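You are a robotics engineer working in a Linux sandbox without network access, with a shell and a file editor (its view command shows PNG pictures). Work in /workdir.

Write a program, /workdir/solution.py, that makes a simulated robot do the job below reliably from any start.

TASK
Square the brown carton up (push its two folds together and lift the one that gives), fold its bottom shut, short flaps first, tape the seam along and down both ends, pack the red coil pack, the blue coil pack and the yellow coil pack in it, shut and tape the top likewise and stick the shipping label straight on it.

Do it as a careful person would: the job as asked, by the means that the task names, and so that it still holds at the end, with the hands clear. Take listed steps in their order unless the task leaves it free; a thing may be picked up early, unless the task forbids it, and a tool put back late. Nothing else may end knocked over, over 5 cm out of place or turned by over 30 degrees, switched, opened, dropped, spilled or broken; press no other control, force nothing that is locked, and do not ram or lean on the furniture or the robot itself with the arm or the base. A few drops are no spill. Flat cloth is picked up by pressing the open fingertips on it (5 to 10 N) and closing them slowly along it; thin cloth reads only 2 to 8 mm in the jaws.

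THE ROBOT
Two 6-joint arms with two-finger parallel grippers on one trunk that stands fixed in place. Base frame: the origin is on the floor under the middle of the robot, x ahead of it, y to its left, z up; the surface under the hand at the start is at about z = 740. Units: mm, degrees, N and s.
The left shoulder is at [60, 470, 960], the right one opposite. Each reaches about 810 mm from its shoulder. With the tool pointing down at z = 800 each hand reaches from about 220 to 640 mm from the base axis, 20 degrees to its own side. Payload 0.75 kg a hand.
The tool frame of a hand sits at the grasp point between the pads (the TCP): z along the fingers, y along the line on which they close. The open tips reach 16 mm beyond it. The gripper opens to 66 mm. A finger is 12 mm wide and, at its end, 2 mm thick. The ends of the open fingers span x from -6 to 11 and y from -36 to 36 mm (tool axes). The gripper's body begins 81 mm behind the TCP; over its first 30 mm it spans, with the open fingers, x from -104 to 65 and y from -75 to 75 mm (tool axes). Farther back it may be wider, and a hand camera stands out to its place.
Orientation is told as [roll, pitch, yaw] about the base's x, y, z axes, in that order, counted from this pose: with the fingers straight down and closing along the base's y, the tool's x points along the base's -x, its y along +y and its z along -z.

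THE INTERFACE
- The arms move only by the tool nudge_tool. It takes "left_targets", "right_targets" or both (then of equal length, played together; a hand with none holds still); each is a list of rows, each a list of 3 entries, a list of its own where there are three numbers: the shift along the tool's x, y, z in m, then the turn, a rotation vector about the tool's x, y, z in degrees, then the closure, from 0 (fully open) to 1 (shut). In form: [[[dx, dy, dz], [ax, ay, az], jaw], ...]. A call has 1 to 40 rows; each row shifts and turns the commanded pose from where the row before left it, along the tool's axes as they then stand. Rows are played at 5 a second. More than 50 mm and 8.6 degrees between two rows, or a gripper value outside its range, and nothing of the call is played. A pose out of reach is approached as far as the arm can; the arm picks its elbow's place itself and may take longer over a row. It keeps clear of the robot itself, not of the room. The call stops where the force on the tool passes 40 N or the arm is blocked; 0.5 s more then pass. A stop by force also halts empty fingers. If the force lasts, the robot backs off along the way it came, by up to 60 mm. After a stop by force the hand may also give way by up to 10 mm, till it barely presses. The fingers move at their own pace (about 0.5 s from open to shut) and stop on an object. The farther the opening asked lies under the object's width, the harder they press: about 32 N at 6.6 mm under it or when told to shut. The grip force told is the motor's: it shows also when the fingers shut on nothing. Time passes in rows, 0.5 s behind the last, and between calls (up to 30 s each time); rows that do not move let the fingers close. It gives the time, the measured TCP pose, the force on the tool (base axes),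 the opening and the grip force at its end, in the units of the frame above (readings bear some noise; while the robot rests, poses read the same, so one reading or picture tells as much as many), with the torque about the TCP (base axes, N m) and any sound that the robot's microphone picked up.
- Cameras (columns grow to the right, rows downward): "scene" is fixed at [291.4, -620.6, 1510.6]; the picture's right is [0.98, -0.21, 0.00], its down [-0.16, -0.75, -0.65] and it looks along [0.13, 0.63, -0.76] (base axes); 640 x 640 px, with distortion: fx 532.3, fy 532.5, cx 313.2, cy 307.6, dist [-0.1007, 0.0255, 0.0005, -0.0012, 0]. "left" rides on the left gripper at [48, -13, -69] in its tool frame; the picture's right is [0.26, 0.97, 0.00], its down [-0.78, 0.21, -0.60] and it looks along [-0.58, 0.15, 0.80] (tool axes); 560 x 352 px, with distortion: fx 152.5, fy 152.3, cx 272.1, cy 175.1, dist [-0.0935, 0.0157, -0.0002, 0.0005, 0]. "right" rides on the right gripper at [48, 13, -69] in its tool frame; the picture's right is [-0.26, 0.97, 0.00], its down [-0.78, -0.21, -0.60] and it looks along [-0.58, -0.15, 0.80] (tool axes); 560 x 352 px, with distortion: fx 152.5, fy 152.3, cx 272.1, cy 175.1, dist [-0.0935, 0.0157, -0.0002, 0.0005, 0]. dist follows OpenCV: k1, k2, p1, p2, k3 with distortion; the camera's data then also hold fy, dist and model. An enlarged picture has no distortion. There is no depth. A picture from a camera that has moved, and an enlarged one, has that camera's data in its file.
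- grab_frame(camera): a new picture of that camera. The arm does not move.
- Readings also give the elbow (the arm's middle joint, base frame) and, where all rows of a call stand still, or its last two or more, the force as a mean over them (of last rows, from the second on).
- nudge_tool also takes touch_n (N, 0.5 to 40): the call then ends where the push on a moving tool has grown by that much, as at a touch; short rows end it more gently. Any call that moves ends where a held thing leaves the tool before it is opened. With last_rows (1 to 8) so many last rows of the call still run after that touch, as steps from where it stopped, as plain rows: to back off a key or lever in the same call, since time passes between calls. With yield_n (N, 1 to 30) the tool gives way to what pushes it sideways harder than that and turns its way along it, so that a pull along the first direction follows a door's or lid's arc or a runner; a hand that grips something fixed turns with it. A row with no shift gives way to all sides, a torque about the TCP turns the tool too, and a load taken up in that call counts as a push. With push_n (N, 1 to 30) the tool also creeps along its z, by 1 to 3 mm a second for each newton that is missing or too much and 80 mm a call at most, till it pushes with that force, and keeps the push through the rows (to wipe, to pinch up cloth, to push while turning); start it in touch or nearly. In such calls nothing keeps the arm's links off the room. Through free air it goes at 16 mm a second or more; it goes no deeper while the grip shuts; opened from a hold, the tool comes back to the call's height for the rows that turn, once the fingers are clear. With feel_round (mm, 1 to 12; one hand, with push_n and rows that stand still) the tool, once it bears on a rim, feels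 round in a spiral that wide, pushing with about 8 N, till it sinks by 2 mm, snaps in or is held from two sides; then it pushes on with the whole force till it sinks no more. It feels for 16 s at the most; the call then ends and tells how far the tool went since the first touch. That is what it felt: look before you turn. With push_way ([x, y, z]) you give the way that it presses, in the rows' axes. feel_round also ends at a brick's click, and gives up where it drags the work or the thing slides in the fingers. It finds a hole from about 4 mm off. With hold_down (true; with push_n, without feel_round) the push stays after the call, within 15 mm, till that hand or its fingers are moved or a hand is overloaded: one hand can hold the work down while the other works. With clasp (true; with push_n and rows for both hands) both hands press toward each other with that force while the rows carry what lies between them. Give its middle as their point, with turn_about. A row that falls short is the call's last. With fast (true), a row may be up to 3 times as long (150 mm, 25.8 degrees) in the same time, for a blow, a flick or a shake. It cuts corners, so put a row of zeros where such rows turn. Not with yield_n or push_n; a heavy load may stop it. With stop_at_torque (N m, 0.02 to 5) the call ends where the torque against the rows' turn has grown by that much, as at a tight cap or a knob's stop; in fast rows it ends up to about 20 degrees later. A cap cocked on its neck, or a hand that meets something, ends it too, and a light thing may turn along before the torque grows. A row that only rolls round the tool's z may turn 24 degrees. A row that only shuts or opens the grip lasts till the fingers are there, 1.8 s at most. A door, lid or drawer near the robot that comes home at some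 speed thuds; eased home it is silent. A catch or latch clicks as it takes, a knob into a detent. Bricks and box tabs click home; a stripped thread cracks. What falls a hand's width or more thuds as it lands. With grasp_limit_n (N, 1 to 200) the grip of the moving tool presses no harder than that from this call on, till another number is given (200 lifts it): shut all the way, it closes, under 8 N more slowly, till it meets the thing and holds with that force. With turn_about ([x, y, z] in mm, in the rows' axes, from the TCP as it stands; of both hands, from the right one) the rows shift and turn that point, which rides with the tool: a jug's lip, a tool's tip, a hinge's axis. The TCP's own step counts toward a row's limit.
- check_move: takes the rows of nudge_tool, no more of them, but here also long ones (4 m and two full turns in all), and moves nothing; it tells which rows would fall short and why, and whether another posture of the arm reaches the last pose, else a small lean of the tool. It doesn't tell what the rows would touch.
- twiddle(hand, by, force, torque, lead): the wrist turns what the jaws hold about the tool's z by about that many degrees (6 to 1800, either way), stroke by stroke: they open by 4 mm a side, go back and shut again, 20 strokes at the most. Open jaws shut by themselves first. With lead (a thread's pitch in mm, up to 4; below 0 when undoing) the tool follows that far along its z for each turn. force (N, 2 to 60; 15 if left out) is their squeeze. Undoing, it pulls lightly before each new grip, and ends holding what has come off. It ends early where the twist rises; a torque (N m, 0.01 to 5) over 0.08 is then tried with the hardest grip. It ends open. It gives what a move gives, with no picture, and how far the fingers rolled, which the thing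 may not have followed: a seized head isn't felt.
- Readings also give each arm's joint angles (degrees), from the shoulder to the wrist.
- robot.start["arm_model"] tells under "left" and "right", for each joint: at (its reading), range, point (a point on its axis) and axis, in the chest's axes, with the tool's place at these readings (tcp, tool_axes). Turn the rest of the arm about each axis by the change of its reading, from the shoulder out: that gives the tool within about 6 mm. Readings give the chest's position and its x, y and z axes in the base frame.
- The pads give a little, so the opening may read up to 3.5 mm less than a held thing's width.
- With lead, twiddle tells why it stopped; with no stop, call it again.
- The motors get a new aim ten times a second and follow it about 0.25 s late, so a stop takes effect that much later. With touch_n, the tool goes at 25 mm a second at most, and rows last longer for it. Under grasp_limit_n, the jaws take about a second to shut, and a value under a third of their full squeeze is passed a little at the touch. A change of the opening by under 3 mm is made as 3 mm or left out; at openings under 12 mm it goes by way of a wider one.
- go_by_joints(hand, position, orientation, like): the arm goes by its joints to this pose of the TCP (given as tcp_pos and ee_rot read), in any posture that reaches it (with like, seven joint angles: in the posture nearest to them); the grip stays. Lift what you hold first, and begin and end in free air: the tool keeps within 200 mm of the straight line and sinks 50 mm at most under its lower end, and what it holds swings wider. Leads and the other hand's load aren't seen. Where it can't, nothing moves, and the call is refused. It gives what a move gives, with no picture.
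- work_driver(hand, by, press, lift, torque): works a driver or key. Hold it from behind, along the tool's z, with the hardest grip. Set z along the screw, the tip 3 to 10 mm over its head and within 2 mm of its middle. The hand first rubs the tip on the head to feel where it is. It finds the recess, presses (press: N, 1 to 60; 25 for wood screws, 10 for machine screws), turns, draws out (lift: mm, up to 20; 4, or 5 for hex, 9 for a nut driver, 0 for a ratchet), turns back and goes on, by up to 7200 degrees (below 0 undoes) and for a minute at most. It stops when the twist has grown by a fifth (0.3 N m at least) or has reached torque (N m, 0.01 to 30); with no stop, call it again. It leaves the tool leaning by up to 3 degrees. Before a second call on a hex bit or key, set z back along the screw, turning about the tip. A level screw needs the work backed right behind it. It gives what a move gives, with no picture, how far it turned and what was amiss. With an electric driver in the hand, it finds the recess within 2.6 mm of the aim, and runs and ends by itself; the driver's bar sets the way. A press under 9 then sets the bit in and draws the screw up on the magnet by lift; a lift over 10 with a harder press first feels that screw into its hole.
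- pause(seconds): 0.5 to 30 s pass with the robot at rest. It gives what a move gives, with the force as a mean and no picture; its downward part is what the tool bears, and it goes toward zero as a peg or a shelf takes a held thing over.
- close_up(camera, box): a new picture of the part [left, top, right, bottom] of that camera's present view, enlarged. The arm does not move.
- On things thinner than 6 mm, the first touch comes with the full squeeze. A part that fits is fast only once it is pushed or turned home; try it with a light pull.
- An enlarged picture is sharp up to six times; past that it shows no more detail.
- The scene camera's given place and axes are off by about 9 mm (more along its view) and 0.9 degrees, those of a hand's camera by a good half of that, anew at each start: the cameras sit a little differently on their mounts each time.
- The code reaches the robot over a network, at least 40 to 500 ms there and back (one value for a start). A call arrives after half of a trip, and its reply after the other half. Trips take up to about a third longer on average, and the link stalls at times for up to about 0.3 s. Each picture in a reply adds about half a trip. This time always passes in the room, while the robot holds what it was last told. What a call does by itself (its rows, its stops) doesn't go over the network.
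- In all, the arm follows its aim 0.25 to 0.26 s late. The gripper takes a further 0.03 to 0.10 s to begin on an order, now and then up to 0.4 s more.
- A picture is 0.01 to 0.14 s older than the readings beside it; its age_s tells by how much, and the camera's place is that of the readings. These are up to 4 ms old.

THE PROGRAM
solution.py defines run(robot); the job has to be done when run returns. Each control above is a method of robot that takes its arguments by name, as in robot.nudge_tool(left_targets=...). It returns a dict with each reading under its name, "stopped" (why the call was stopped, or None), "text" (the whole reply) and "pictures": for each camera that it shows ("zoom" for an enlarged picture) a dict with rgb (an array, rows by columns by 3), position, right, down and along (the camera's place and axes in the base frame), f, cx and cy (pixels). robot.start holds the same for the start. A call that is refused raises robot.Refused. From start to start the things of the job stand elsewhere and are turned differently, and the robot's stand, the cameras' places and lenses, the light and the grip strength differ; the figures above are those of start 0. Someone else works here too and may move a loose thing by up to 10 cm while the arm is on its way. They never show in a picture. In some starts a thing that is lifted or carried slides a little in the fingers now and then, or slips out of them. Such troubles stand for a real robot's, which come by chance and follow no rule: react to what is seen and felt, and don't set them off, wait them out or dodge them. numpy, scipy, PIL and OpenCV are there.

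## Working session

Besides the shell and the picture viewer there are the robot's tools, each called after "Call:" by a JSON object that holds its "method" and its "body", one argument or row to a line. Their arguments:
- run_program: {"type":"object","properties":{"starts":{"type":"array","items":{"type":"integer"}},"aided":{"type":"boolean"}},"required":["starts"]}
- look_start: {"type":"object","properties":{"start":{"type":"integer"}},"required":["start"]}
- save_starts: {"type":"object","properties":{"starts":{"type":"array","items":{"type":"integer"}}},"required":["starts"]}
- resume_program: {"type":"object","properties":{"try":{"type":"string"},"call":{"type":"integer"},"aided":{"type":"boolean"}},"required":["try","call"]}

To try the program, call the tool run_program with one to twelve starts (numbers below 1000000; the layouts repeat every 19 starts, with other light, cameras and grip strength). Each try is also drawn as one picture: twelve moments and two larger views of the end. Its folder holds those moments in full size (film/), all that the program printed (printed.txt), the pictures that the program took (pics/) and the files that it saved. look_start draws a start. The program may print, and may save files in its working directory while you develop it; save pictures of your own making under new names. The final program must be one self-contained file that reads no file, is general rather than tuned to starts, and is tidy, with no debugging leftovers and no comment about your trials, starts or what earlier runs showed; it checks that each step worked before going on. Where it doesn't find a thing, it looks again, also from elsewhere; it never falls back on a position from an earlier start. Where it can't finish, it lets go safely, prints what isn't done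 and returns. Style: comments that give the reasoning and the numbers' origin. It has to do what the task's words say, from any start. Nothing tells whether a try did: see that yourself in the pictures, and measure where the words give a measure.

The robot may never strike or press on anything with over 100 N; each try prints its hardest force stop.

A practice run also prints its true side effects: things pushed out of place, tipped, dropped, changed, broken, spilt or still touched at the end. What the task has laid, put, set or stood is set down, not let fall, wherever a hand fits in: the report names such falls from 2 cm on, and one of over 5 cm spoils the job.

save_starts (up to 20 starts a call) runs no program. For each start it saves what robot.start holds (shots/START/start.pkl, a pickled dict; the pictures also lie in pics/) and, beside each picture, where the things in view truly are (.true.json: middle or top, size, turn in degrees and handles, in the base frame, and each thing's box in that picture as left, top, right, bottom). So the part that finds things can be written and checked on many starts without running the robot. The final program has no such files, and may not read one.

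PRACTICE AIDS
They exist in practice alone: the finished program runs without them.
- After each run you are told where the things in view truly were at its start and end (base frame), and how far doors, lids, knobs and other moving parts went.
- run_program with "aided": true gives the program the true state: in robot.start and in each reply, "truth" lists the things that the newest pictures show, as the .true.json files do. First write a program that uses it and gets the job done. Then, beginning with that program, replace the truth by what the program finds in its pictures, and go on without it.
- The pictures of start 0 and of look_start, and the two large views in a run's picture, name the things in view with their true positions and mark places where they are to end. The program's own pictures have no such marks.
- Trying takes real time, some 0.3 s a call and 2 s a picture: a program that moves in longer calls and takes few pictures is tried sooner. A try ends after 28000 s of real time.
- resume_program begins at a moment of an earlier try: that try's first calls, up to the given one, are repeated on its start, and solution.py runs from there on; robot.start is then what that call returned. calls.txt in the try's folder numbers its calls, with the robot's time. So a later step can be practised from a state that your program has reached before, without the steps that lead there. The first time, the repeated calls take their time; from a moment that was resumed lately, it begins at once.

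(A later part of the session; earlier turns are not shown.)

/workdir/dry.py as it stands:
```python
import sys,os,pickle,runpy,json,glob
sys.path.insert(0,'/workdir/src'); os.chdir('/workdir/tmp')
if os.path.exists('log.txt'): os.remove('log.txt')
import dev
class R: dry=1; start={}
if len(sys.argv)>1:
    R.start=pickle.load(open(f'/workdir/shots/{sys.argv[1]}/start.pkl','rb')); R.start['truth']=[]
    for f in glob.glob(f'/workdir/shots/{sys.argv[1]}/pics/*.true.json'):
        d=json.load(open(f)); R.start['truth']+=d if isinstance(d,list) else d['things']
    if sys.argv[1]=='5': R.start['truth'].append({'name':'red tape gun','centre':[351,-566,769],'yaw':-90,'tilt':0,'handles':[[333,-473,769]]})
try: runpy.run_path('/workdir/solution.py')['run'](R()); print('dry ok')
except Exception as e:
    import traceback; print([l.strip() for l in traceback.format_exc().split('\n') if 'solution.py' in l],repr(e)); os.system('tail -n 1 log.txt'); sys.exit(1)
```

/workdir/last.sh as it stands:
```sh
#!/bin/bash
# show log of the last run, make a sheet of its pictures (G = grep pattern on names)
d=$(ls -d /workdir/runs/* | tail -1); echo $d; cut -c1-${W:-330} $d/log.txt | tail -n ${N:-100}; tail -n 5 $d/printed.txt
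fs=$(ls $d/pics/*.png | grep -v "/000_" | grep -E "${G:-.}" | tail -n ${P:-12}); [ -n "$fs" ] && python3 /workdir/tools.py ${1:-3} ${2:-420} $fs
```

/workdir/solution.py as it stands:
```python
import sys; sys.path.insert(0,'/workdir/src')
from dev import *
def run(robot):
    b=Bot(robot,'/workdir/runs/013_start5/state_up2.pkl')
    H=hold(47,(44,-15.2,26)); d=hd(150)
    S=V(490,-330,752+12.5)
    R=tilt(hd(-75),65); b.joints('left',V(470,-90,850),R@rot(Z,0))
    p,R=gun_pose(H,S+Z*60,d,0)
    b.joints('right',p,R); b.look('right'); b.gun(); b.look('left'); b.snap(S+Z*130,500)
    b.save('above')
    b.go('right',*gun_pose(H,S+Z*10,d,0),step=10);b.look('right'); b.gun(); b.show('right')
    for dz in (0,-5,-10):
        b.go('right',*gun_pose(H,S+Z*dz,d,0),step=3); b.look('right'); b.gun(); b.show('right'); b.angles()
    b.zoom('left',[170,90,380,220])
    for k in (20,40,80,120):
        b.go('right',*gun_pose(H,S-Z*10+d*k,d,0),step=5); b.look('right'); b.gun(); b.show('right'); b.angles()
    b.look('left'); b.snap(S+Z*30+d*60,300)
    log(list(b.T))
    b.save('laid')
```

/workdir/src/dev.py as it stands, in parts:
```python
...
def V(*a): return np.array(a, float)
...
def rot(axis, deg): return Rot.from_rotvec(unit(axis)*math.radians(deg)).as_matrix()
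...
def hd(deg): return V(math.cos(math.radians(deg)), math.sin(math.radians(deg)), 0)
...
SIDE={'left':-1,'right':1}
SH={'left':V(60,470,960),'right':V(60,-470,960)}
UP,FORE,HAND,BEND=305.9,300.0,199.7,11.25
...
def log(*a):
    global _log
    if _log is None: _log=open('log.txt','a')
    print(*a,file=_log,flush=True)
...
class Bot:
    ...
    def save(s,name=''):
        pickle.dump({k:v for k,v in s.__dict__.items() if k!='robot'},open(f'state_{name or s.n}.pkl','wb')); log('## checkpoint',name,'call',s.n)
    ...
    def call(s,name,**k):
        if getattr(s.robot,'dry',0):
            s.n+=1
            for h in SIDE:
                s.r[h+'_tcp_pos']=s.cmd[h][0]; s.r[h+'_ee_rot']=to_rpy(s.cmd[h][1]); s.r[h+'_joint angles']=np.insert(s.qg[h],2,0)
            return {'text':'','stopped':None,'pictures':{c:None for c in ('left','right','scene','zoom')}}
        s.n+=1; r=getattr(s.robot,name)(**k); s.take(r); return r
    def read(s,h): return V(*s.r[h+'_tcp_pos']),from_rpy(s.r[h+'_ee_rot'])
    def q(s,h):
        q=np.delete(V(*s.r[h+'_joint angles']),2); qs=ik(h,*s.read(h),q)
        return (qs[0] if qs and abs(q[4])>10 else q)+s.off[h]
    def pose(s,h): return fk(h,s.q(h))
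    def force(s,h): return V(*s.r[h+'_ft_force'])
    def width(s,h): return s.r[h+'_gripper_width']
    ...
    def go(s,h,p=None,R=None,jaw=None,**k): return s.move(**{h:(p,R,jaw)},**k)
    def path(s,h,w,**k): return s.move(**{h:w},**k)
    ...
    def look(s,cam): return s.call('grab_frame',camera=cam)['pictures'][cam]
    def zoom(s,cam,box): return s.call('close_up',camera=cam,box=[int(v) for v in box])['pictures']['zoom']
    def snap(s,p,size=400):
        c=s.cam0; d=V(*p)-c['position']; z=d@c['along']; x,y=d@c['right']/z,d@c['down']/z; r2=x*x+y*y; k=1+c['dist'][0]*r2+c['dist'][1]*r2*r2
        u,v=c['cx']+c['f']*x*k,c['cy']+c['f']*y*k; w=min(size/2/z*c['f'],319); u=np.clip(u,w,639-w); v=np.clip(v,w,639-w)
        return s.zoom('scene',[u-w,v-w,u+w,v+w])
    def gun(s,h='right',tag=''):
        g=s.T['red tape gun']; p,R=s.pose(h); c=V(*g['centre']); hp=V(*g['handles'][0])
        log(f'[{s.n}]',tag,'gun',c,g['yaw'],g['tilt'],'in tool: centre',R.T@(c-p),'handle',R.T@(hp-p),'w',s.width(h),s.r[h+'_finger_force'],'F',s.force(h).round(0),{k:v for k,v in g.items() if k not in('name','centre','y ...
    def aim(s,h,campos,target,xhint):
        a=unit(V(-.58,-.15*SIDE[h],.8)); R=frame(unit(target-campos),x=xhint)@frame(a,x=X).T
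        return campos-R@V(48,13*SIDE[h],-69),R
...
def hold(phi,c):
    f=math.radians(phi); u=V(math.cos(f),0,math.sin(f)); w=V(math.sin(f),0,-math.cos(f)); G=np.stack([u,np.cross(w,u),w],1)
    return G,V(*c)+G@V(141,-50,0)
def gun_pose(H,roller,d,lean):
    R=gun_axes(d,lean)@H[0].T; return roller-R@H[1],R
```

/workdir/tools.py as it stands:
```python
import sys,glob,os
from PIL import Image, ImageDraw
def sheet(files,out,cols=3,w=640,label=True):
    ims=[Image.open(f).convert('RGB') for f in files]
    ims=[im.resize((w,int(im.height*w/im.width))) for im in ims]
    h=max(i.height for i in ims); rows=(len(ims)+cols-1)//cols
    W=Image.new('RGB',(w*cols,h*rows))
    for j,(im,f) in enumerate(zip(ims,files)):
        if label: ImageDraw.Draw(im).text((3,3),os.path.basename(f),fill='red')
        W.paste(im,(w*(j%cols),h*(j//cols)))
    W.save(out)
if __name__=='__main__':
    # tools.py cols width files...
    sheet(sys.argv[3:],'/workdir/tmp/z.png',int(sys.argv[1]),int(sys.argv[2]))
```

Call:
{"method": "resume_program", "body": {
  "try": "013_start5",
  "call": 34,
  "aided": true
}}

```text
start 5: the program ran to its end; ended at 59 s after 0 calls; force stops 0; side effects: order gun is still touched; picture: runs/015_start5/film.png
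truly, at the start (base frame, mm): brown carton middle [412.0, -144.0, 742.0], turned -83.0 degrees; red coil pack middle [423.0, 302.0, 766.0], turned -88.0 degrees; brown carton inside top [368.0, -150.0, 819.0], turned -83.0 degrees; blue coil pack middle [425.0, 214.0, 766.0], turned -90.0 degrees; yellow coil pack middle [426.0, 126.0, 766.0], turned -87.0 degrees; shipping label middle [619.0, -307.0, 815.0], turned -84.0 degrees; grey pack tray middle [425.0, 214.0, 747.0], turned -89.0 degrees; brown carton front bottom flap middle [324.0, -156.0, 742.0], turned to 0.0 degrees (shut 90.0, open 0.0); brown carton left bottom flap middle [324.0, -121.0, 749.0], turned to 0.0 degrees (shut 90.0, open 0.0); brown carton left wall middle [408.0, -110.0, 749.0], turned to 2.0 degrees (shut 90.0, open 0.0); brown carton back bottom flap middle [344.0, -305.0, 751.0], turned to 0.2 degrees (shut 90.0, open 0.0); brown carton back wall middle [432.0, -293.0, 751.0], turned to 178.0 degrees (shut 90.0, open 0.0); blue work shirt middle [625.0, 288.0, 784.0], its own corners (two of the hem, then the upper outer ends) [[533.0, 280.0, 743.0], [636.0, 306.0, 742.0], [545.0, 164.0, 752.0], [558.0, 347.0, 741.0]], the middle of its top edge [734.0, 257.0, 745.0], 12% lying open; brown carton right wall middle [436.0, -328.0, 744.0], turned to 2.0 degrees (shut 90.0, open 0.0); brown carton left top flap middle [492.0, -99.0, 749.0], turned to 0.0 degrees (shut 90.0, open 0.0); brown carton front top flap middle [501.0, -133.0, 742.0], turned to 0.0 degrees (shut 90.0, open 0.0)
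truly, at the end (base frame, mm): red coil pack middle [423.0, 302.0, 766.0], turned -88.0 degrees; brown carton inside top [368.0, -150.0, 818.0], turned -83.0 degrees; blue coil pack middle [425.0, 214.0, 766.0], turned -90.0 degrees; yellow coil pack middle [426.0, 126.0, 766.0], turned -87.0 degrees; shipping label middle [619.0, -307.0, 815.0], turned -84.0 degrees; red tape gun middle [409.0, -373.0, 978.0], turned -91.0 degrees; brown carton left wall middle [408.0, -110.0, 748.0], turned to 2.0 degrees (shut 90.0, open 0.0); brown carton left bottom flap middle [324.0, -121.0, 748.0], turned to 0.0 degrees (shut 90.0, open 0.0); brown carton back wall middle [432.0, -293.0, 751.0], turned to 178.0 degrees (shut 90.0, open 0.0); brown carton back bottom flap middle [344.0, -305.0, 751.0], turned to 0.3 degrees (shut 90.0, open 0.0); brown carton front bottom flap middle [324.0, -156.0, 742.0], turned to 0.0 degrees (shut 90.0, open 0.0); brown carton right bottom flap middle [352.0, -339.0, 744.0], turned to -0.0 degrees (shut 90.0, open 0.0); brown carton left top flap middle [492.0, -99.0, 748.0], turned to 0.0 degrees (shut 90.0, open 0.0); brown carton front top flap middle [501.0, -133.0, 742.0], turned to -0.0 degrees (shut 90.0, open 0.0); brown carton back top flap middle [520.0, -282.0, 751.0], turned to 0.0 degrees (shut 90.0, open 0.0); brown carton right top flap middle [520.0, -317.0, 744.0], turned to -0.0 degrees (shut 90.0, open 0.0)
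truly, parts that move: brown carton front bottom flap turns from 90 (shut) to 0 (open) degrees: 0 at the start, 0 to 0 on the way, 0 at the end; brown carton left bottom flap turns from 90 (shut) to 0 (open) degrees: 0 at the start, 0 to 0 on the way, 0 at the end; brown carton left wall turns from 90 (shut) to 0 (open) degrees: 2 at the start, 2 to 2 on the way, 2 at the end; brown carton back bottom flap turns from 90 (shut) to 0 (open) degrees: 0.2 at the start, 0.2 to 0.3 on the way, 0.3 at the end; brown carton back wall turns from 90 (shut) to 0 (open) degrees: 178 at the start, 178 to 178 on the way, 178 at the end; brown carton right wall turns from 90 (shut) to 0 (open) degrees: 2 at the start, 2 to 2 on the way, 2 at the end; brown carton left top flap turns from 90 (shut) to 0 (open) degrees: 0 at the start, 0 to 0 on the way, 0 at the end; brown carton front top flap turns from 90 (shut) to 0 (open) degrees: 0 at the start, 0 to 0 on the way, -0 at the end
```

```bash
cd /workdir && G="left|zoom" P=5 ./last.sh 3 500
```

```text
/workdir/runs/015_start5
resumed /workdir/runs/013_start5/state_up2.pkl 34
[37]  gun [ 409. -373.  978.] -91.0 41 in tool: centre [ 92.3  83.4 -36.2] handle [ 11.6 132.8 -44.3] w 21.8 27.2 F [-1. -1. -4.] {}
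## checkpoint above call 39
[40] note: 
[41]  gun [ 409. -373.  978.] -91.0 41 in tool: centre [ 52.9  83.  -78.3] handle [-27.1 133.4 -86.6] w 21.8 27.2 F [-1. -1. -4.] {}
[41]  r [ 526.5 -334.9  954.7] err [-0.8  0.  -9.8] [ 0.   1.1 -0.1] F [-1. -1. -4.] w 21.8 q [  2.  14. 102.  49.  50. -85.]
[42] note: 
[43]  gun [ 409. -373.  978.] -91.0 41 in tool: centre [ 46.1  83.  -85.6] handle [-33.9 133.4 -93.9] w 21.8 27.2 F [-1. -1. -4.] {}
[43]  r [ 526.3 -334.9  944.7] err [-1.  -0.  -9.8] [ 0.   1.1 -0.1] F [-1. -1. -4.] w 21.8 q [  2.  15. 103.  50.  49. -87.]
[43]  carton [412.0, -144.0, 742.0] -83.0 0 wall 2 bottom LRFB [0, 0, 0, 0] top LRFB [0, 0, 0, 0]
[44] note: 
[45]  gun [ 409. -373.  978.] -91.0 41 in tool: centre [ 42.7  82.9 -89.2] handle [-37.4 133.4 -97.5] w 21.8 27.2 F [-1. -1. -4.] {}
[45]  r [ 526.2 -334.9  939.7] err [-1.1 -0.  -9.8] [ 0.   1.1 -0.1] F [-1. -1. -4.] w 21.8 q [  2.  16. 103.  51.  48. -88.]
[45]  carton [412.0, -144.0, 742.0] -83.0 0 wall 2 bottom LRFB [0, 0, 0, 0] top LRFB [0, 0, 0, 0]
[46] note: 
[47]  gun [ 409. -373.  978.] -91.0 41 in tool: centre [ 39.3  82.9 -92.8] handle [ -40.8  133.4 -101.2] w 21.8 27.2 F [-1. -1. -4.] {}
[47]  r [ 526.1 -334.9  934.7] err [-1.2 -0.  -9.8] [-0.   1.1 -0.1] F [-1. -1. -4.] w 21.8 q [  2.  16. 104.  51.  48. -89.]
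[47]  carton [412.0, -144.0, 742.0] -83.0 0 wall 2 bottom LRFB [0, 0, 0, 0] top LRFB [0, 0, 0, 0]
[49] note: 
[50]  gun [ 409. -373.  978.] -91.0 41 in tool: centre [ 47.8  61.8 -83.9] handle [-33.5 110.3 -91.7] w 21.8 27.2 F [-1. -1. -4.] {}
[50]  r [ 509.  -324.   950.9] err [-1.   0.9  6.4] [ 0.1 -0.9  0. ] F [-1. -1. -4.] w 21.8 q [  4.  11. 108.  52.  46. -89.]
[50]  carton [412.0, -144.0, 742.0] -83.0 0 wall 2 bottom LRFB [0, 0, 0, 0] top LRFB [0, 0, 0, 0]
[51] note: 
[52]  gun [ 409. -373.  978.] -91.0 41 in tool: centre [ 47.7  41.8 -83.8] handle [-33.5  90.3 -91.6] w 21.8 27.2 F [-1. -1. -4.] {}
[52]  r [ 491.6 -314.1  950.7] err [-1.1  0.8  6.1] [ 0.1 -0.9  0. ] F [-1. -1. -4.] w 21.8 q [  6.   9. 112.  53.  44. -89.]
[52]  carton [412.0, -144.0, 742.0] -83.0 0 wall 2 bottom LRFB [0, 0, 0, 0] top LRFB [0, 0, 0, 0]
[53] note: 
[54]  gun [ 409. -373.  978.] -91.0 41 in tool: centre [ 47.6   1.4 -83.7] handle [-33.2  50.7 -91.4] w 21.8 27.2 F [-1. -1. -4.] {}
[54]  r [ 456.9 -294.3  950.2] err [-1.2  0.6  5.7] [ 0.3 -0.6 -0.3] F [-1. -1. -4.] w 21.8 q [ 10.   4. 119.  55.  40. -88.]
[54]  carton [412.0, -144.0, 742.0] -83.0 0 wall 2 bottom LRFB [0, 0, 0, 0] top LRFB [0, 0, 0, 0]
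[55] note: 
[56]  gun [ 409. -373.  978.] -91.0 41 in tool: centre [ 47.  -38.5 -83.5] handle [-33.7  10.8 -91.2] w 21.8 27.2 F [-1. -1. -4.] {}
[56]  r [ 422.2 -274.5  949.8] err [-1.2  0.4  5.3] [ 0.4 -0.6 -0.3] F [-1. -1. -4.] w 21.8 q [ 15.  -1. 125.  56.  36. -86.]
[56]  carton [412.0, -144.0, 742.0] -83.0 0 wall 2 bottom LRFB [0, 0, 0, 0] top LRFB [0, 0, 0, 0]
['brown carton', 'red coil pack', 'brown carton inside', 'blue coil pack', 'yellow coil pack', 'shipping label', 'grey pack tray', 'brown carton front bottom flap', 'brown carton left bottom flap', 'brown carton left wall', 'brown carton back bottom flap', 'brown carton back wall', 'blue work shirt', 'brown carton right wall', '
## checkpoint laid call 58
```

View /workdir/tmp/z.png

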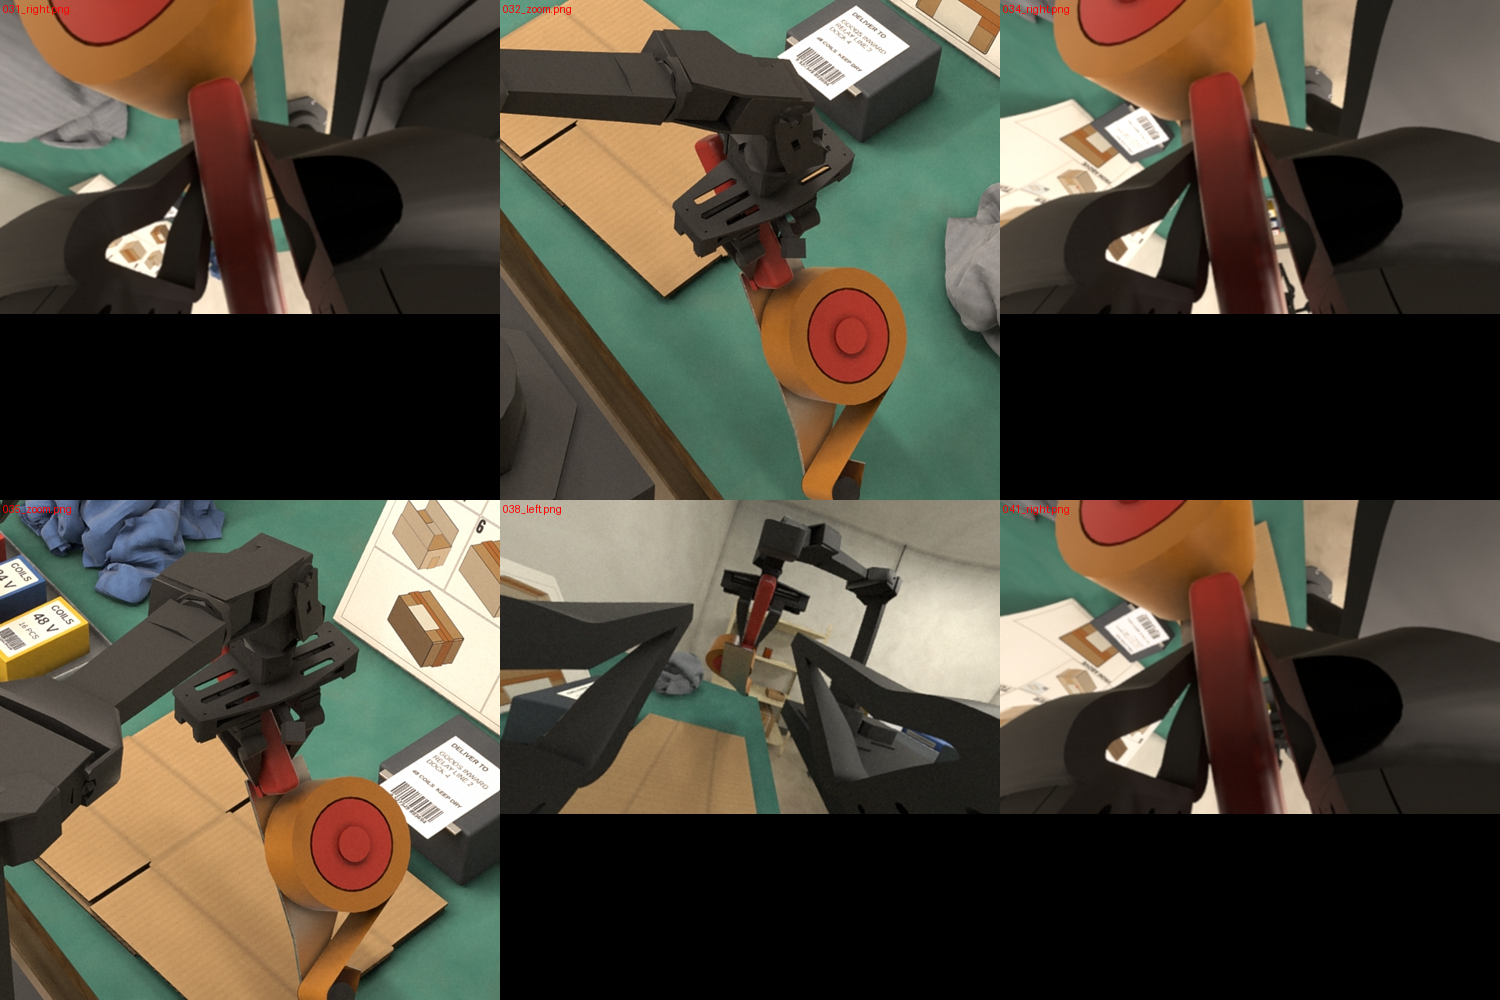

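```bash
cd /workdir && python3 - <<'E'
s=open('src/dev.py').read()
s=s.replace("if getattr(s.robot,'dry',0):","if type(s.robot).__name__=='Dry':")
s=s.replace("""    def aim(s""","""    def held(s,h='right'):
        g=s.T['red tape gun']; p,R=s.pose(h); c=R.T@(V(*g['centre'])-p); d=c-R.T@(V(*g['handles'][0])-p)
        return hold(math.degrees(math.atan2(d[2],d[0])),c)
    def aim(s""")
s=s.replace("""'in tool: centre',R.T@(c-p),'handle',R.T@(hp-p),'w',s.width(h),s.r[h+'_finger_force'],'F',s.force(h).round(0),{k:v for k,v in g.items() if k not in('name','centre','yaw','tilt','size','handles','box','foot_top_z')})""",
"""'in tool',R.T@(c-p),'phi',round(math.degrees(math.atan2((c-hp)@R[:,2],(c-hp)@R[:,0]))),'yaw',round(math.degrees(math.asin((c-hp)@R[:,1]/np.linalg.norm(c-hp)))+11),'w',s.width(h),'F',s.force(h).round(0),'err',p-s.goal[h][0],*[(k,v) for k,v in g.items() if k not in('name','centre','yaw','tilt','size','handles','box','foot_top_z')])""")
open('src/dev.py','w').write(s)
E
sed -i 's/class R: dry=1; start={}/class Dry: start={}\nR=Dry/' dry.py
sed -i "s/H=hold(47,(44,-15.2,26));/b.look('right'); H=b.held();/; s/b.gun(); b.show('right')/b.gun()/; s/log(list(b.T))/log([n for n in b.T if 'carton' not in n])/; s/b.gun(); b.angles()/b.gun(); log(b.T['brown carton left wall']['centre'])/" solution.py; python3 dry.py
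```

```text
dry ok
```

Call:
{"method": "resume_program", "body": {
  "try": "013_start5",
  "call": 34,
  "aided": true
}}

```text
start 5: the program ran to its end; ended at 78 s after 25 calls; force stops 0; side effects: order gun is still touched; picture: runs/016_start5/film.png
truly, at the start (base frame, mm): brown carton middle [412.0, -144.0, 742.0], turned -83.0 degrees; red coil pack middle [423.0, 302.0, 766.0], turned -88.0 degrees; brown carton inside top [368.0, -150.0, 819.0], turned -83.0 degrees; blue coil pack middle [425.0, 214.0, 766.0], turned -90.0 degrees; yellow coil pack middle [426.0, 126.0, 766.0], turned -87.0 degrees; shipping label middle [619.0, -307.0, 815.0], turned -84.0 degrees; grey pack tray middle [425.0, 214.0, 747.0], turned -89.0 degrees; brown carton front bottom flap middle [324.0, -156.0, 742.0], turned to 0.0 degrees (shut 90.0, open 0.0); brown carton left bottom flap middle [324.0, -121.0, 749.0], turned to 0.0 degrees (shut 90.0, open 0.0); brown carton left wall middle [408.0, -110.0, 749.0], turned to 2.0 degrees (shut 90.0, open 0.0); brown carton back bottom flap middle [344.0, -305.0, 751.0], turned to 0.2 degrees (shut 90.0, open 0.0); brown carton back wall middle [432.0, -293.0, 751.0], turned to 178.0 degrees (shut 90.0, open 0.0); blue work shirt middle [625.0, 288.0, 784.0], its own corners (two of the hem, then the upper outer ends) [[533.0, 280.0, 743.0], [636.0, 306.0, 742.0], [545.0, 164.0, 752.0], [558.0, 347.0, 741.0]], the middle of its top edge [734.0, 257.0, 745.0], 12% lying open; brown carton right wall middle [436.0, -328.0, 744.0], turned to 2.0 degrees (shut 90.0, open 0.0); brown carton left top flap middle [492.0, -99.0, 749.0], turned to 0.0 degrees (shut 90.0, open 0.0); brown carton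 front top flap middle [501.0, -133.0, 742.0], turned to 0.0 degrees (shut 90.0, open 0.0)
truly, at the end (base frame, mm): brown carton middle [412.0, -144.0, 742.0], turned -83.0 degrees; red coil pack middle [423.0, 302.0, 766.0], turned -88.0 degrees; brown carton inside top [368.0, -150.0, 818.0], turned -83.0 degrees; blue coil pack middle [425.0, 214.0, 766.0], turned -90.0 degrees; yellow coil pack middle [426.0, 126.0, 766.0], turned -87.0 degrees; shipping label middle [619.0, -307.0, 815.0], turned -84.0 degrees; red tape gun middle [429.0, -297.0, 904.0], turned -166.0 degrees; brown carton left top flap middle [492.0, -99.0, 748.0], turned to 0.0 degrees (shut 90.0, open 0.0); brown carton left wall middle [408.0, -110.0, 748.0], turned to 2.0 degrees (shut 90.0, open 0.0); brown carton front top flap middle [501.0, -133.0, 742.0], turned to 0.0 degrees (shut 90.0, open 0.0); brown carton left bottom flap middle [324.0, -121.0, 748.0], turned to 0.0 degrees (shut 90.0, open 0.0); brown carton front bottom flap middle [324.0, -156.0, 742.0], turned to 0.1 degrees (shut 90.0, open 0.0); brown carton back wall middle [432.0, -293.0, 751.0], turned to 178.0 degrees (shut 90.0, open 0.0); brown carton right wall middle [436.0, -328.0, 744.0], turned to 2.0 degrees (shut 90.0, open 0.0); brown carton back top flap middle [520.0, -282.0, 751.0], turned to 0.3 degrees (shut 90.0, open 0.0); brown carton back bottom flap middle [344.0, -305.0, 751.0], turned to 0.3 degrees (shut 90.0, open 0.0)
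truly, parts that move: brown carton front bottom flap turns from 90 (shut) to 0 (open) degrees: 0 at the start, 0 to 0.1 on the way, 0.1 at the end; brown carton left bottom flap turns from 90 (shut) to 0 (open) degrees: 0 at the start, 0 to 0 on the way, 0 at the end; brown carton left wall turns from 90 (shut) to 0 (open) degrees: 2 at the start, 2 to 2 on the way, 2 at the end; brown carton back bottom flap turns from 90 (shut) to 0 (open) degrees: 0.2 at the start, 0.2 to 0.3 on the way, 0.3 at the end; brown carton back wall turns from 90 (shut) to 0 (open) degrees: 178 at the start, 178 to 178 on the way, 178 at the end; brown carton right wall turns from 90 (shut) to 0 (open) degrees: 2 at the start, 2 to 2 on the way, 2 at the end; brown carton left top flap turns from 90 (shut) to 0 (open) degrees: 0 at the start, 0 to 0 on the way, 0 at the end; brown carton front top flap turns from 90 (shut) to 0 (open) degrees: 0 at the start, 0 to 0 on the way, 0 at the end
```

```bash
cd /workdir && G="left|zoom" P=5 ./last.sh 3 500
```

```text
/workdir/runs/016_start5
resumed /workdir/runs/013_start5/state_up2.pkl 34
[38]  gun [ 530. -356.  959.] -169.0 89 in tool [ 44.  -15.8  20. ] phi 41 yaw 1 w 21.8 F [-0. -0.  0.] err [-2.6  0.2 -7.8]
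## checkpoint above call 40
[42]  gun [ 529. -356.  902.] 172.0 89 in tool [ 44.4 -16.5  20. ] phi 41 yaw 1 w 21.8 F [ 2. -1.  4.] err [ -3.6   0.4 -14.2]
[44]  gun [ 531. -356.  901.] 174.0 89 in tool [ 45.3 -15.8  18.9] phi 39 yaw 1 w 21.8 F [ 3. -1. 10.] err [-0.5  0.6 -5. ]
[408.0, -110.0, 753.0]
[46]  gun [ 532. -355.  901.] 178.0 88 in tool [ 44.8 -14.9  18.5] phi 38 yaw 2 w 21.8 F [ 3. -1. 14.] err [ 1.2  0.9 -0.6]
[408.0, -110.0, 753.0]
[48]  gun [ 534. -355.  901.] -179.0 88 in tool [ 44.5 -15.   17.8] phi 38 yaw 2 w 22.1 F [ 6. -1. 16.] err [3.1 0.9 3.8]
[408.0, -110.0, 753.0]
[51]  gun [ 517. -347.  902.] -169.0 88 in tool [ 44.7 -14.8  17.9] phi 38 yaw 3 w 22.1 F [12. -1.  8.] err [ 3.3 -0.6  4.8]
[408.0, -110.0, 753.0]
[53]  gun [ 499. -337.  902.] -168.0 88 in tool [ 45.3 -14.7  17.3] phi 37 yaw 2 w 22.1 F [12. -2.  7.] err [3.2 0.1 4.8]
[408.0, -110.0, 753.0]
[55]  gun [ 465. -318.  903.] -166.0 88 in tool [ 45.3 -14.9  17.5] phi 38 yaw 2 w 22.1 F [12. -1.  9.] err [ 3.3 -0.9  5.9]
[408.0, -110.0, 753.0]
[57]  gun [ 429. -297.  904.] -166.0 87 in tool [ 45.5 -14.5  16.1] phi 36 yaw 3 w 22.1 F [10. -1. 11.] err [3.  0.4 6.5]
[408.0, -110.0, 748.0]
['red coil pack', 'blue coil pack', 'yellow coil pack', 'shipping label', 'grey pack tray', 'blue work shirt', 'red tape gun', 'grey work shirt', 'label feeder']
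## checkpoint laid call 59
```

View /workdir/tmp/z.png

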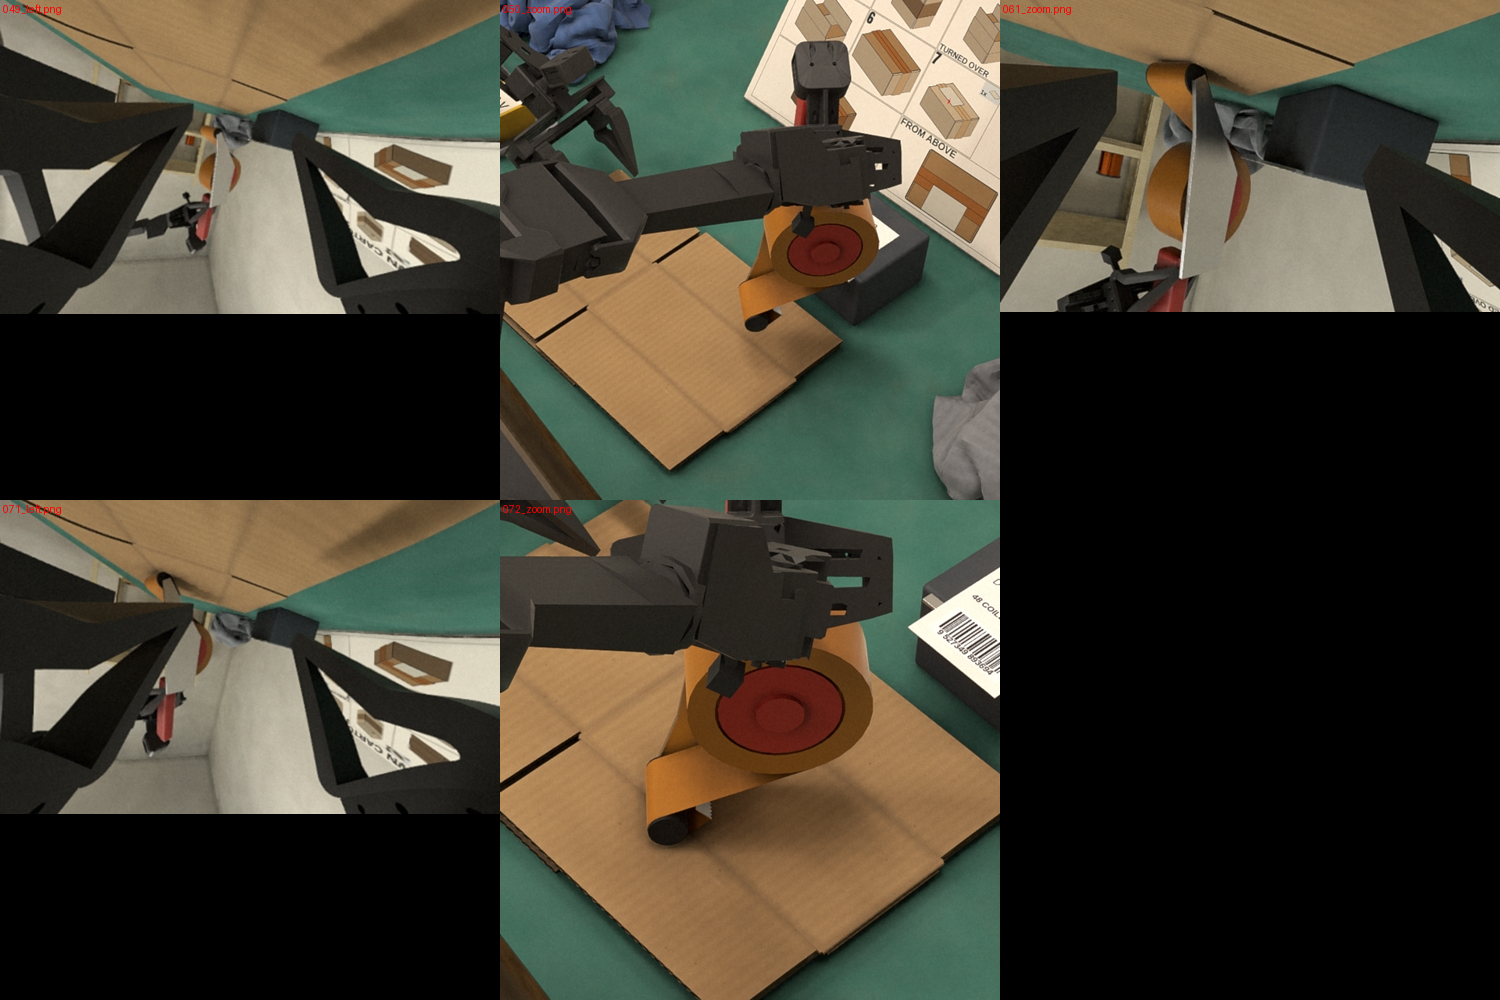

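```bash
cd /workdir && cat > solution.py <<'E'
import sys; sys.path.insert(0,'/workdir/src')
from dev import *
def run(robot):
    b=Bot(robot,'/workdir/runs/016_start5/state_above.pkl')
    b.look('right'); H=b.held(); d=hd(150)
    S=V(470,-320,752+12.5)
    b.go('right',*gun_pose(H,S+Z*50,d,34),step=15);b.look('right'); b.gun(); H=b.held()
    for dz in (15,0,-8):
        b.go('right',*gun_pose(H,S+Z*dz,d,34),step=4); b.look('right'); b.gun()
    b.zoom('left',[150,50,360,180]); b.snap(S+Z*30,220); b.save('sole')
    for k,l in ((20,34),(40,25),(80,10),(120,0)):
        b.go('right',*gun_pose(H,S-Z*8+d*k,d,l),step=5,turn=3); b.look('right'); b.gun(); log(b.T['brown carton left wall']['centre'])
    b.look('left'); b.snap(S+Z*30+d*60,300)
    log([n for n in b.T if 'carton' not in n])
    b.save('laid')
E
python3 dry.py
```

```text
dry ok
```

Call:
{"method": "resume_program", "body": {
  "try": "016_start5",
  "call": 40,
  "aided": true
}}

```text
start 5: the program ran to its end; ended at 85 s after 21 calls; force stops 0; side effects: order gun is still touched; picture: runs/017_start5/film.png
truly, at the start (base frame, mm): brown carton middle [412.0, -144.0, 742.0], turned -83.0 degrees; red coil pack middle [423.0, 302.0, 766.0], turned -88.0 degrees; brown carton inside top [368.0, -150.0, 819.0], turned -83.0 degrees; blue coil pack middle [425.0, 214.0, 766.0], turned -90.0 degrees; yellow coil pack middle [426.0, 126.0, 766.0], turned -87.0 degrees; shipping label middle [619.0, -307.0, 815.0], turned -84.0 degrees; grey pack tray middle [425.0, 214.0, 747.0], turned -89.0 degrees; brown carton front bottom flap middle [324.0, -156.0, 742.0], turned to 0.0 degrees (shut 90.0, open 0.0); brown carton left bottom flap middle [324.0, -121.0, 749.0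], turned to 0.0 degrees (shut 90.0, open 0.0); brown carton left wall middle [408.0, -110.0, 749.0], turned to 2.0 degrees (shut 90.0, open 0.0); brown carton back bottom flap middle [344.0, -305.0, 751.0], turned to 0.2 degrees (shut 90.0, open 0.0); brown carton back wall middle [432.0, -293.0, 751.0], turned to 178.0 degrees (shut 90.0, open 0.0); blue work shirt middle [625.0, 288.0, 784.0], its own corners (two of the hem, then the upper outer ends) [[533.0, 280.0, 743.0], [636.0, 306.0, 742.0], [545.0, 164.0, 752.0], [558.0, 347.0, 741.0]], the middle of its top edge [734.0, 257.0, 745.0], 12% lying open; brown carton right wall middle [436.0, -328.0, 744.0], turned to 2.0 degrees (shut 90.0, open 0.0); brown carton left top flap middle [492.0, -99.0, 749.0], turned to 0.0 degrees (shut 90.0, open 0.0); brown carton front top flap middle [501.0, -133.0, 742.0], turned to 0.0 degrees (shut 90.0, open 0.0)
truly, at the end (base frame, mm): brown carton middle [412.0, -144.0, 742.0], turned -83.0 degrees; red coil pack middle [423.0, 302.0, 766.0], turned -88.0 degrees; brown carton inside top [368.0, -150.0, 818.0], turned -83.0 degrees; blue coil pack middle [425.0, 214.0, 766.0], turned -90.0 degrees; yellow coil pack middle [426.0, 126.0, 766.0], turned -87.0 degrees; shipping label middle [619.0, -307.0, 815.0], turned -84.0 degrees; red tape gun middle [400.0, -290.0, 900.0], turned -153.0 degrees; brown carton left top flap middle [492.0, -99.0, 748.0], turned to 0.0 degrees (shut 90.0, open 0.0); brown carton left wall middle [408.0, -110.0, 748.0], turned to 2.0 degrees (shut 90.0, open 0.0); brown carton left bottom flap middle [324.0, -121.0, 748.0], turned to 0.0 degrees (shut 90.0, open 0.0); brown carton front bottom flap middle [324.0, -156.0, 742.0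], turned to 0.1 degrees (shut 90.0, open 0.0); brown carton back wall middle [432.0, -293.0, 751.0], turned to 178.0 degrees (shut 90.0, open 0.0); brown carton back bottom flap middle [344.0, -305.0, 750.0], turned to 0.5 degrees (shut 90.0, open 0.0); brown carton right wall middle [436.0, -328.0, 744.0], turned to 2.0 degrees (shut 90.0, open 0.0); brown carton back top flap middle [520.0, -282.0, 751.0], turned to 0.4 degrees (shut 90.0, open 0.0); brown carton right bottom flap middle [352.0, -339.0, 744.0], turned to -0.1 degrees (shut 90.0, open 0.0)
truly, parts that move: brown carton front bottom flap turns from 90 (shut) to 0 (open) degrees: 0 at the start, 0 to 0.1 on the way, 0.1 at the end; brown carton left bottom flap turns from 90 (shut) to 0 (open) degrees: 0 at the start, 0 to 0 on the way, 0 at the end; brown carton left wall turns from 90 (shut) to 0 (open) degrees: 2 at the start, 2 to 2 on the way, 2 at the end; brown carton back bottom flap turns from 90 (shut) to 0 (open) degrees: 0.2 at the start, 0.2 to 0.5 on the way, 0.5 at the end; brown carton back wall turns from 90 (shut) to 0 (open) degrees: 178 at the start, 178 to 178 on the way, 178 at the end; brown carton right wall turns from 90 (shut) to 0 (open) degrees: 2 at the start, 2 to 2 on the way, 2 at the end; brown carton left top flap turns from 90 (shut) to 0 (open) degrees: 0 at the start, 0 to 0 on the way, 0 at the end; brown carton front top flap turns from 90 (shut) to 0 (open) degrees: 0 at the start, 0 to 0 on the way, -0 at the end
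```

```bash
cd /workdir && G="zoom" P=3 ./last.sh 3 500
```

```text
/workdir/runs/017_start5
resumed /workdir/runs/016_start5/state_above.pkl 40
[43]  gun [ 568. -380.  882.] 152.0 89 in tool [ 44.6 -16.   21.3] phi 41 yaw 1 w 21.8 F [-18.   2.  -3.] err [ -4.6  -0.2 -21. ]
[45]  gun [ 568. -384.  850.] 155.0 87 in tool [ 45.6 -15.1  19.7] phi 39 yaw 1 w 21.8 F [ 2. -1.  1.] err [ -3.3  -2.3 -19.9]
[47]  gun [ 567. -383.  843.] 155.0 86 in tool [ 45.7 -14.4  19.6] phi 39 yaw 2 w 22.1 F [ 1. -3.  6.] err [ -2.9  -2.3 -12.6]
[49]  gun [ 567. -382.  838.] 156.0 85 in tool [ 45.7 -13.7  19.3] phi 38 yaw 4 w 22.4 F [ 3. -3.  7.] err [ -1.9  -1.8 -10.4]
## checkpoint sole call 51
[53]  gun [ 549. -372.  838.] 158.0 84 in tool [ 46.5 -13.3  18. ] phi 36 yaw 4 w 22.4 F [18. -4. -1.] err [ -1.9  -0.6 -10.8]
[408.0, -110.0, 753.0]
[55]  gun [ 517. -355.  856.] 162.0 82 in tool [ 46.7 -12.   17. ] phi 35 yaw 5 w 22.6 F [16. -3.  0.] err [ -1.4  -1.  -10.9]
[408.0, -110.0, 753.0]
[57]  gun [ 455. -321.  885.] 177.0 80 in tool [ 47.4 -11.5  13.9] phi 32 yaw 6 w 22.9 F [12. -0.  0.] err [-0.2 -0.3 -5.4]
[408.0, -110.0, 753.0]
[59]  gun [ 400. -290.  900.] -153.0 79 in tool [ 47.1 -11.   12.1] phi 30 yaw 6 w 22.9 F [12.  1.  2.] err [ 0.4 -0.6 -1.6]
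[408.0, -110.0, 748.0]
['red coil pack', 'blue coil pack', 'yellow coil pack', 'shipping label', 'grey pack tray', 'blue work shirt', 'red tape gun', 'grey work shirt', 'label feeder']
## checkpoint laid call 61
```

View /workdir/tmp/z.png

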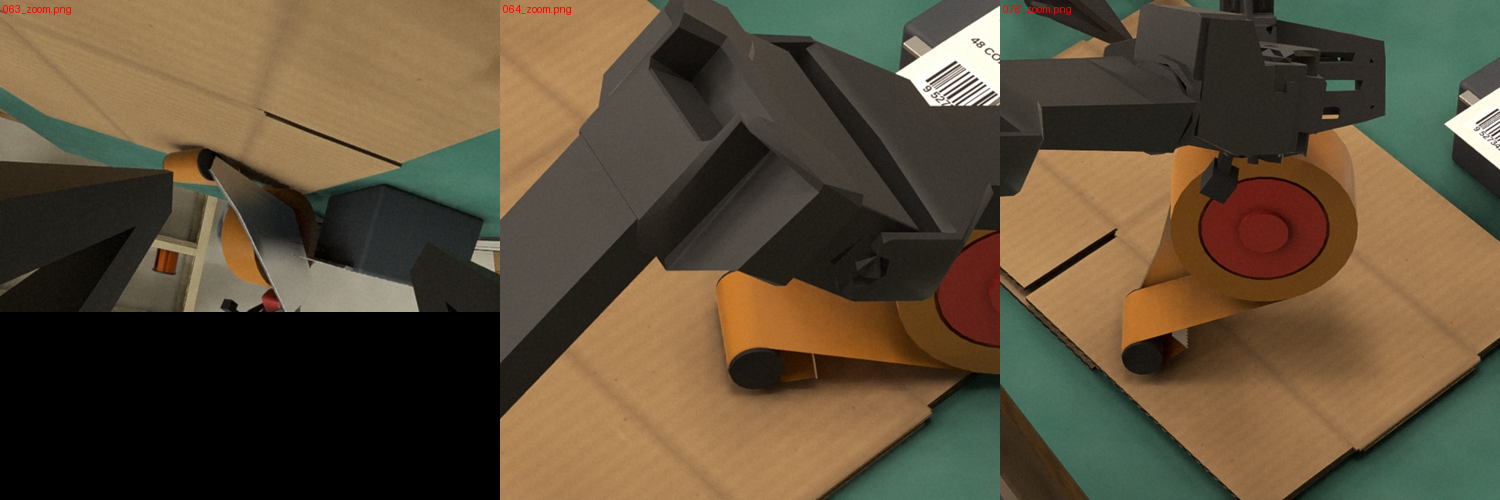

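```bash
cd /workdir
cat >> src/dev.py <<'E'
def axes(h,q):
    s=SIDE[h]; R0=rot(Z,s*q[0]); el=SH[h]+R0@rot(Y,q[1]+BEND)@V(0,0,UP); R2=R0@rot(Y,q[1]+q[2]); wr=el+R2@V(0,0,FORE)
    R3=R2@rot(Z,s*q[3]); R=R3@rot(Y,q[4])@rot(Z,s*q[5])
    return np.array([s*Z,R0[:,1],R0[:,1],s*R2[:,2],R3[:,1],s*R[:,2]]),np.array([SH[h],SH[h],el,wr,wr,wr])
def torques(h,q,p,F,M=np.zeros(3)):
    A,P=axes(h,q); return (A*(np.cross((p-P)/1000,F)+M)).sum(1)
E
cat > solution.py <<'E'
import sys; sys.path.insert(0,'/workdir/src')
from dev import *
def run(robot):
    b=Bot(robot,'/workdir/runs/016_start5/state_above.pkl')
    b.look('right'); H=b.held(); d=hd(150); rec=[]
    rng=np.random.default_rng(0)
    for i in range(24):
        S=V(450,-280,880)+rng.uniform(-50,50,3)
        b.go('right',*gun_pose(H,S,hd(rng.uniform(125,175)),rng.uniform(-55,25)),settle=2)
        b.call('pause',seconds=0.5); b.look('right'); b.gun() if i%4==0 else 0
        rec.append((b.cmd['right'],b.r.copy(),b.lead['right'].copy(),b.qg['right'].copy(),dict(b.T['red tape gun'])))
    pickle.dump(rec,open('rec.pkl','wb'))
E
python3 dry.py
```

```text
!! ik trouble right 3 7 [ 374.3 -250.6 1032.8] [ 44.6 -22.5 135.8 -59.1  15.5  19.3] [ 35.  -22.6 136.5  -0.8   8.2 -41.7]
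["try: runpy.run_path('/workdir/solution.py')['run'](R()); print('dry ok')", 'File "/workdir/solution.py", line 9, in run'] RuntimeError('ik')
```

Call:
{"method": "resume_program", "body": {
  "try": "016_start5",
  "call": 40,
  "aided": true
}}

```text
start 5: the program crashed; ended at 105 s after 37 calls; force stops 0; side effects: order gun is still touched; picture: runs/018_start5/film.png
truly, at the start (base frame, mm): brown carton middle [412.0, -144.0, 742.0], turned -83.0 degrees; red coil pack middle [423.0, 302.0, 766.0], turned -88.0 degrees; brown carton inside top [368.0, -150.0, 819.0], turned -83.0 degrees; blue coil pack middle [425.0, 214.0, 766.0], turned -90.0 degrees; yellow coil pack middle [426.0, 126.0, 766.0], turned -87.0 degrees; shipping label middle [619.0, -307.0, 815.0], turned -84.0 degrees; grey pack tray middle [425.0, 214.0, 747.0], turned -89.0 degrees; brown carton front bottom flap middle [324.0, -156.0, 742.0], turned to 0.0 degrees (shut 90.0, open 0.0); brown carton left bottom flap middle [324.0, -121.0, 749.0], turned to 0.0 degrees (shut 90.0, open 0.0); brown carton left wall middle [408.0, -110.0, 749.0], turned to 2.0 degrees (shut 90.0, open 0.0); brown carton back bottom flap middle [344.0, -305.0, 751.0], turned to 0.2 degrees (shut 90.0, open 0.0); brown carton back wall middle [432.0, -293.0, 751.0], turned to 178.0 degrees (shut 90.0, open 0.0); blue work shirt middle [625.0, 288.0, 784.0], its own corners (two of the hem, then the upper outer ends) [[533.0, 280.0, 743.0], [636.0, 306.0, 742.0], [545.0, 164.0, 752.0], [558.0, 347.0, 741.0]], the middle of its top edge [734.0, 257.0, 745.0], 12% lying open; brown carton right wall middle [436.0, -328.0, 744.0], turned to 2.0 degrees (shut 90.0, open 0.0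); brown carton left top flap middle [492.0, -99.0, 749.0], turned to 0.0 degrees (shut 90.0, open 0.0); brown carton front top flap middle [501.0, -133.0, 742.0], turned to 0.0 degrees (shut 90.0, open 0.0)
truly, at the end (base frame, mm): red coil pack middle [423.0, 302.0, 766.0], turned -88.0 degrees; brown carton inside top [368.0, -150.0, 818.0], turned -83.0 degrees; blue coil pack middle [425.0, 214.0, 766.0], turned -90.0 degrees; yellow coil pack middle [426.0, 126.0, 766.0], turned -87.0 degrees; shipping label middle [619.0, -307.0, 815.0], turned -84.0 degrees; red tape gun middle [358.0, -234.0, 1025.0], turned -45.0 degrees; brown carton left top flap middle [492.0, -99.0, 748.0], turned to 0.0 degrees (shut 90.0, open 0.0); brown carton left wall middle [408.0, -110.0, 748.0], turned to 2.0 degrees (shut 90.0, open 0.0); brown carton front top flap middle [501.0, -133.0, 742.0], turned to -0.0 degrees (shut 90.0, open 0.0); brown carton left bottom flap middle [324.0, -121.0, 748.0], turned to 0.0 degrees (shut 90.0, open 0.0); brown carton front bottom flap middle [324.0, -156.0, 742.0], turned to 0.0 degrees (shut 90.0, open 0.0); brown carton back top flap middle [520.0, -282.0, 751.0], turned to 0.0 degrees (shut 90.0, open 0.0); brown carton back wall middle [432.0, -293.0, 751.0], turned to 178.0 degrees (shut 90.0, open 0.0); brown carton right top flap middle [520.0, -317.0, 744.0], turned to -0.0 degrees (shut 90.0, open 0.0); brown carton right wall middle [436.0, -328.0, 744.0], turned to 2.0 degrees (shut 90.0, open 0.0); brown carton back bottom flap middle [344.0, -305.0, 751.0], turned to 0.3 degrees (shut 90.0, open 0.0)
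truly, parts that move: brown carton front bottom flap turns from 90 (shut) to 0 (open) degrees: 0 at the start, 0 to 0 on the way, 0 at the end; brown carton left bottom flap turns from 90 (shut) to 0 (open) degrees: 0 at the start, 0 to 0 on the way, 0 at the end; brown carton left wall turns from 90 (shut) to 0 (open) degrees: 2 at the start, 2 to 2 on the way, 2 at the end; brown carton back bottom flap turns from 90 (shut) to 0 (open) degrees: 0.2 at the start, 0.2 to 0.3 on the way, 0.3 at the end; brown carton back wall turns from 90 (shut) to 0 (open) degrees: 178 at the start, 178 to 178 on the way, 178 at the end; brown carton right wall turns from 90 (shut) to 0 (open) degrees: 2 at the start, 2 to 2 on the way, 2 at the end; brown carton left top flap turns from 90 (shut) to 0 (open) degrees: 0 at the start, 0 to 0 on the way, 0 at the end; brown carton front top flap turns from 90 (shut) to 0 (open) degrees: 0 at the start, 0 to 0 on the way, -0 at the end
Traceback (most recent call last):
  File "solution.py", line 9, in run
    b.go('right',*gun_pose(H,S,hd(rng.uniform(125,175)),rng.uniform(-55,25)),settle=2)
    ~~~~^^^^^^^^^^^^^^^^^^^^^^^^^^^^^^^^^^^^^^^^^^^^^^^^^^^^^^^^^^^^^^^^^^^^^^^^^^^^^^
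  File "/workdir/src/dev.py", line 132, in go
    def go(s,h,p=None,R=None,jaw=None,**k): return s.move(**{h:(p,R,jaw)},**k)
                                                   ~~~~~~^^^^^^^^^^^^^^^^^^^^^
  File "/workdir/src/dev.py", line 116, in move
    log('!! ik trouble',h,k,N,p,q,qs[0] if qs else None); raise RuntimeError('ik')
                                                          ^^^^^^^^^^^^^^^^^^^^^^^^
RuntimeError: ik
```

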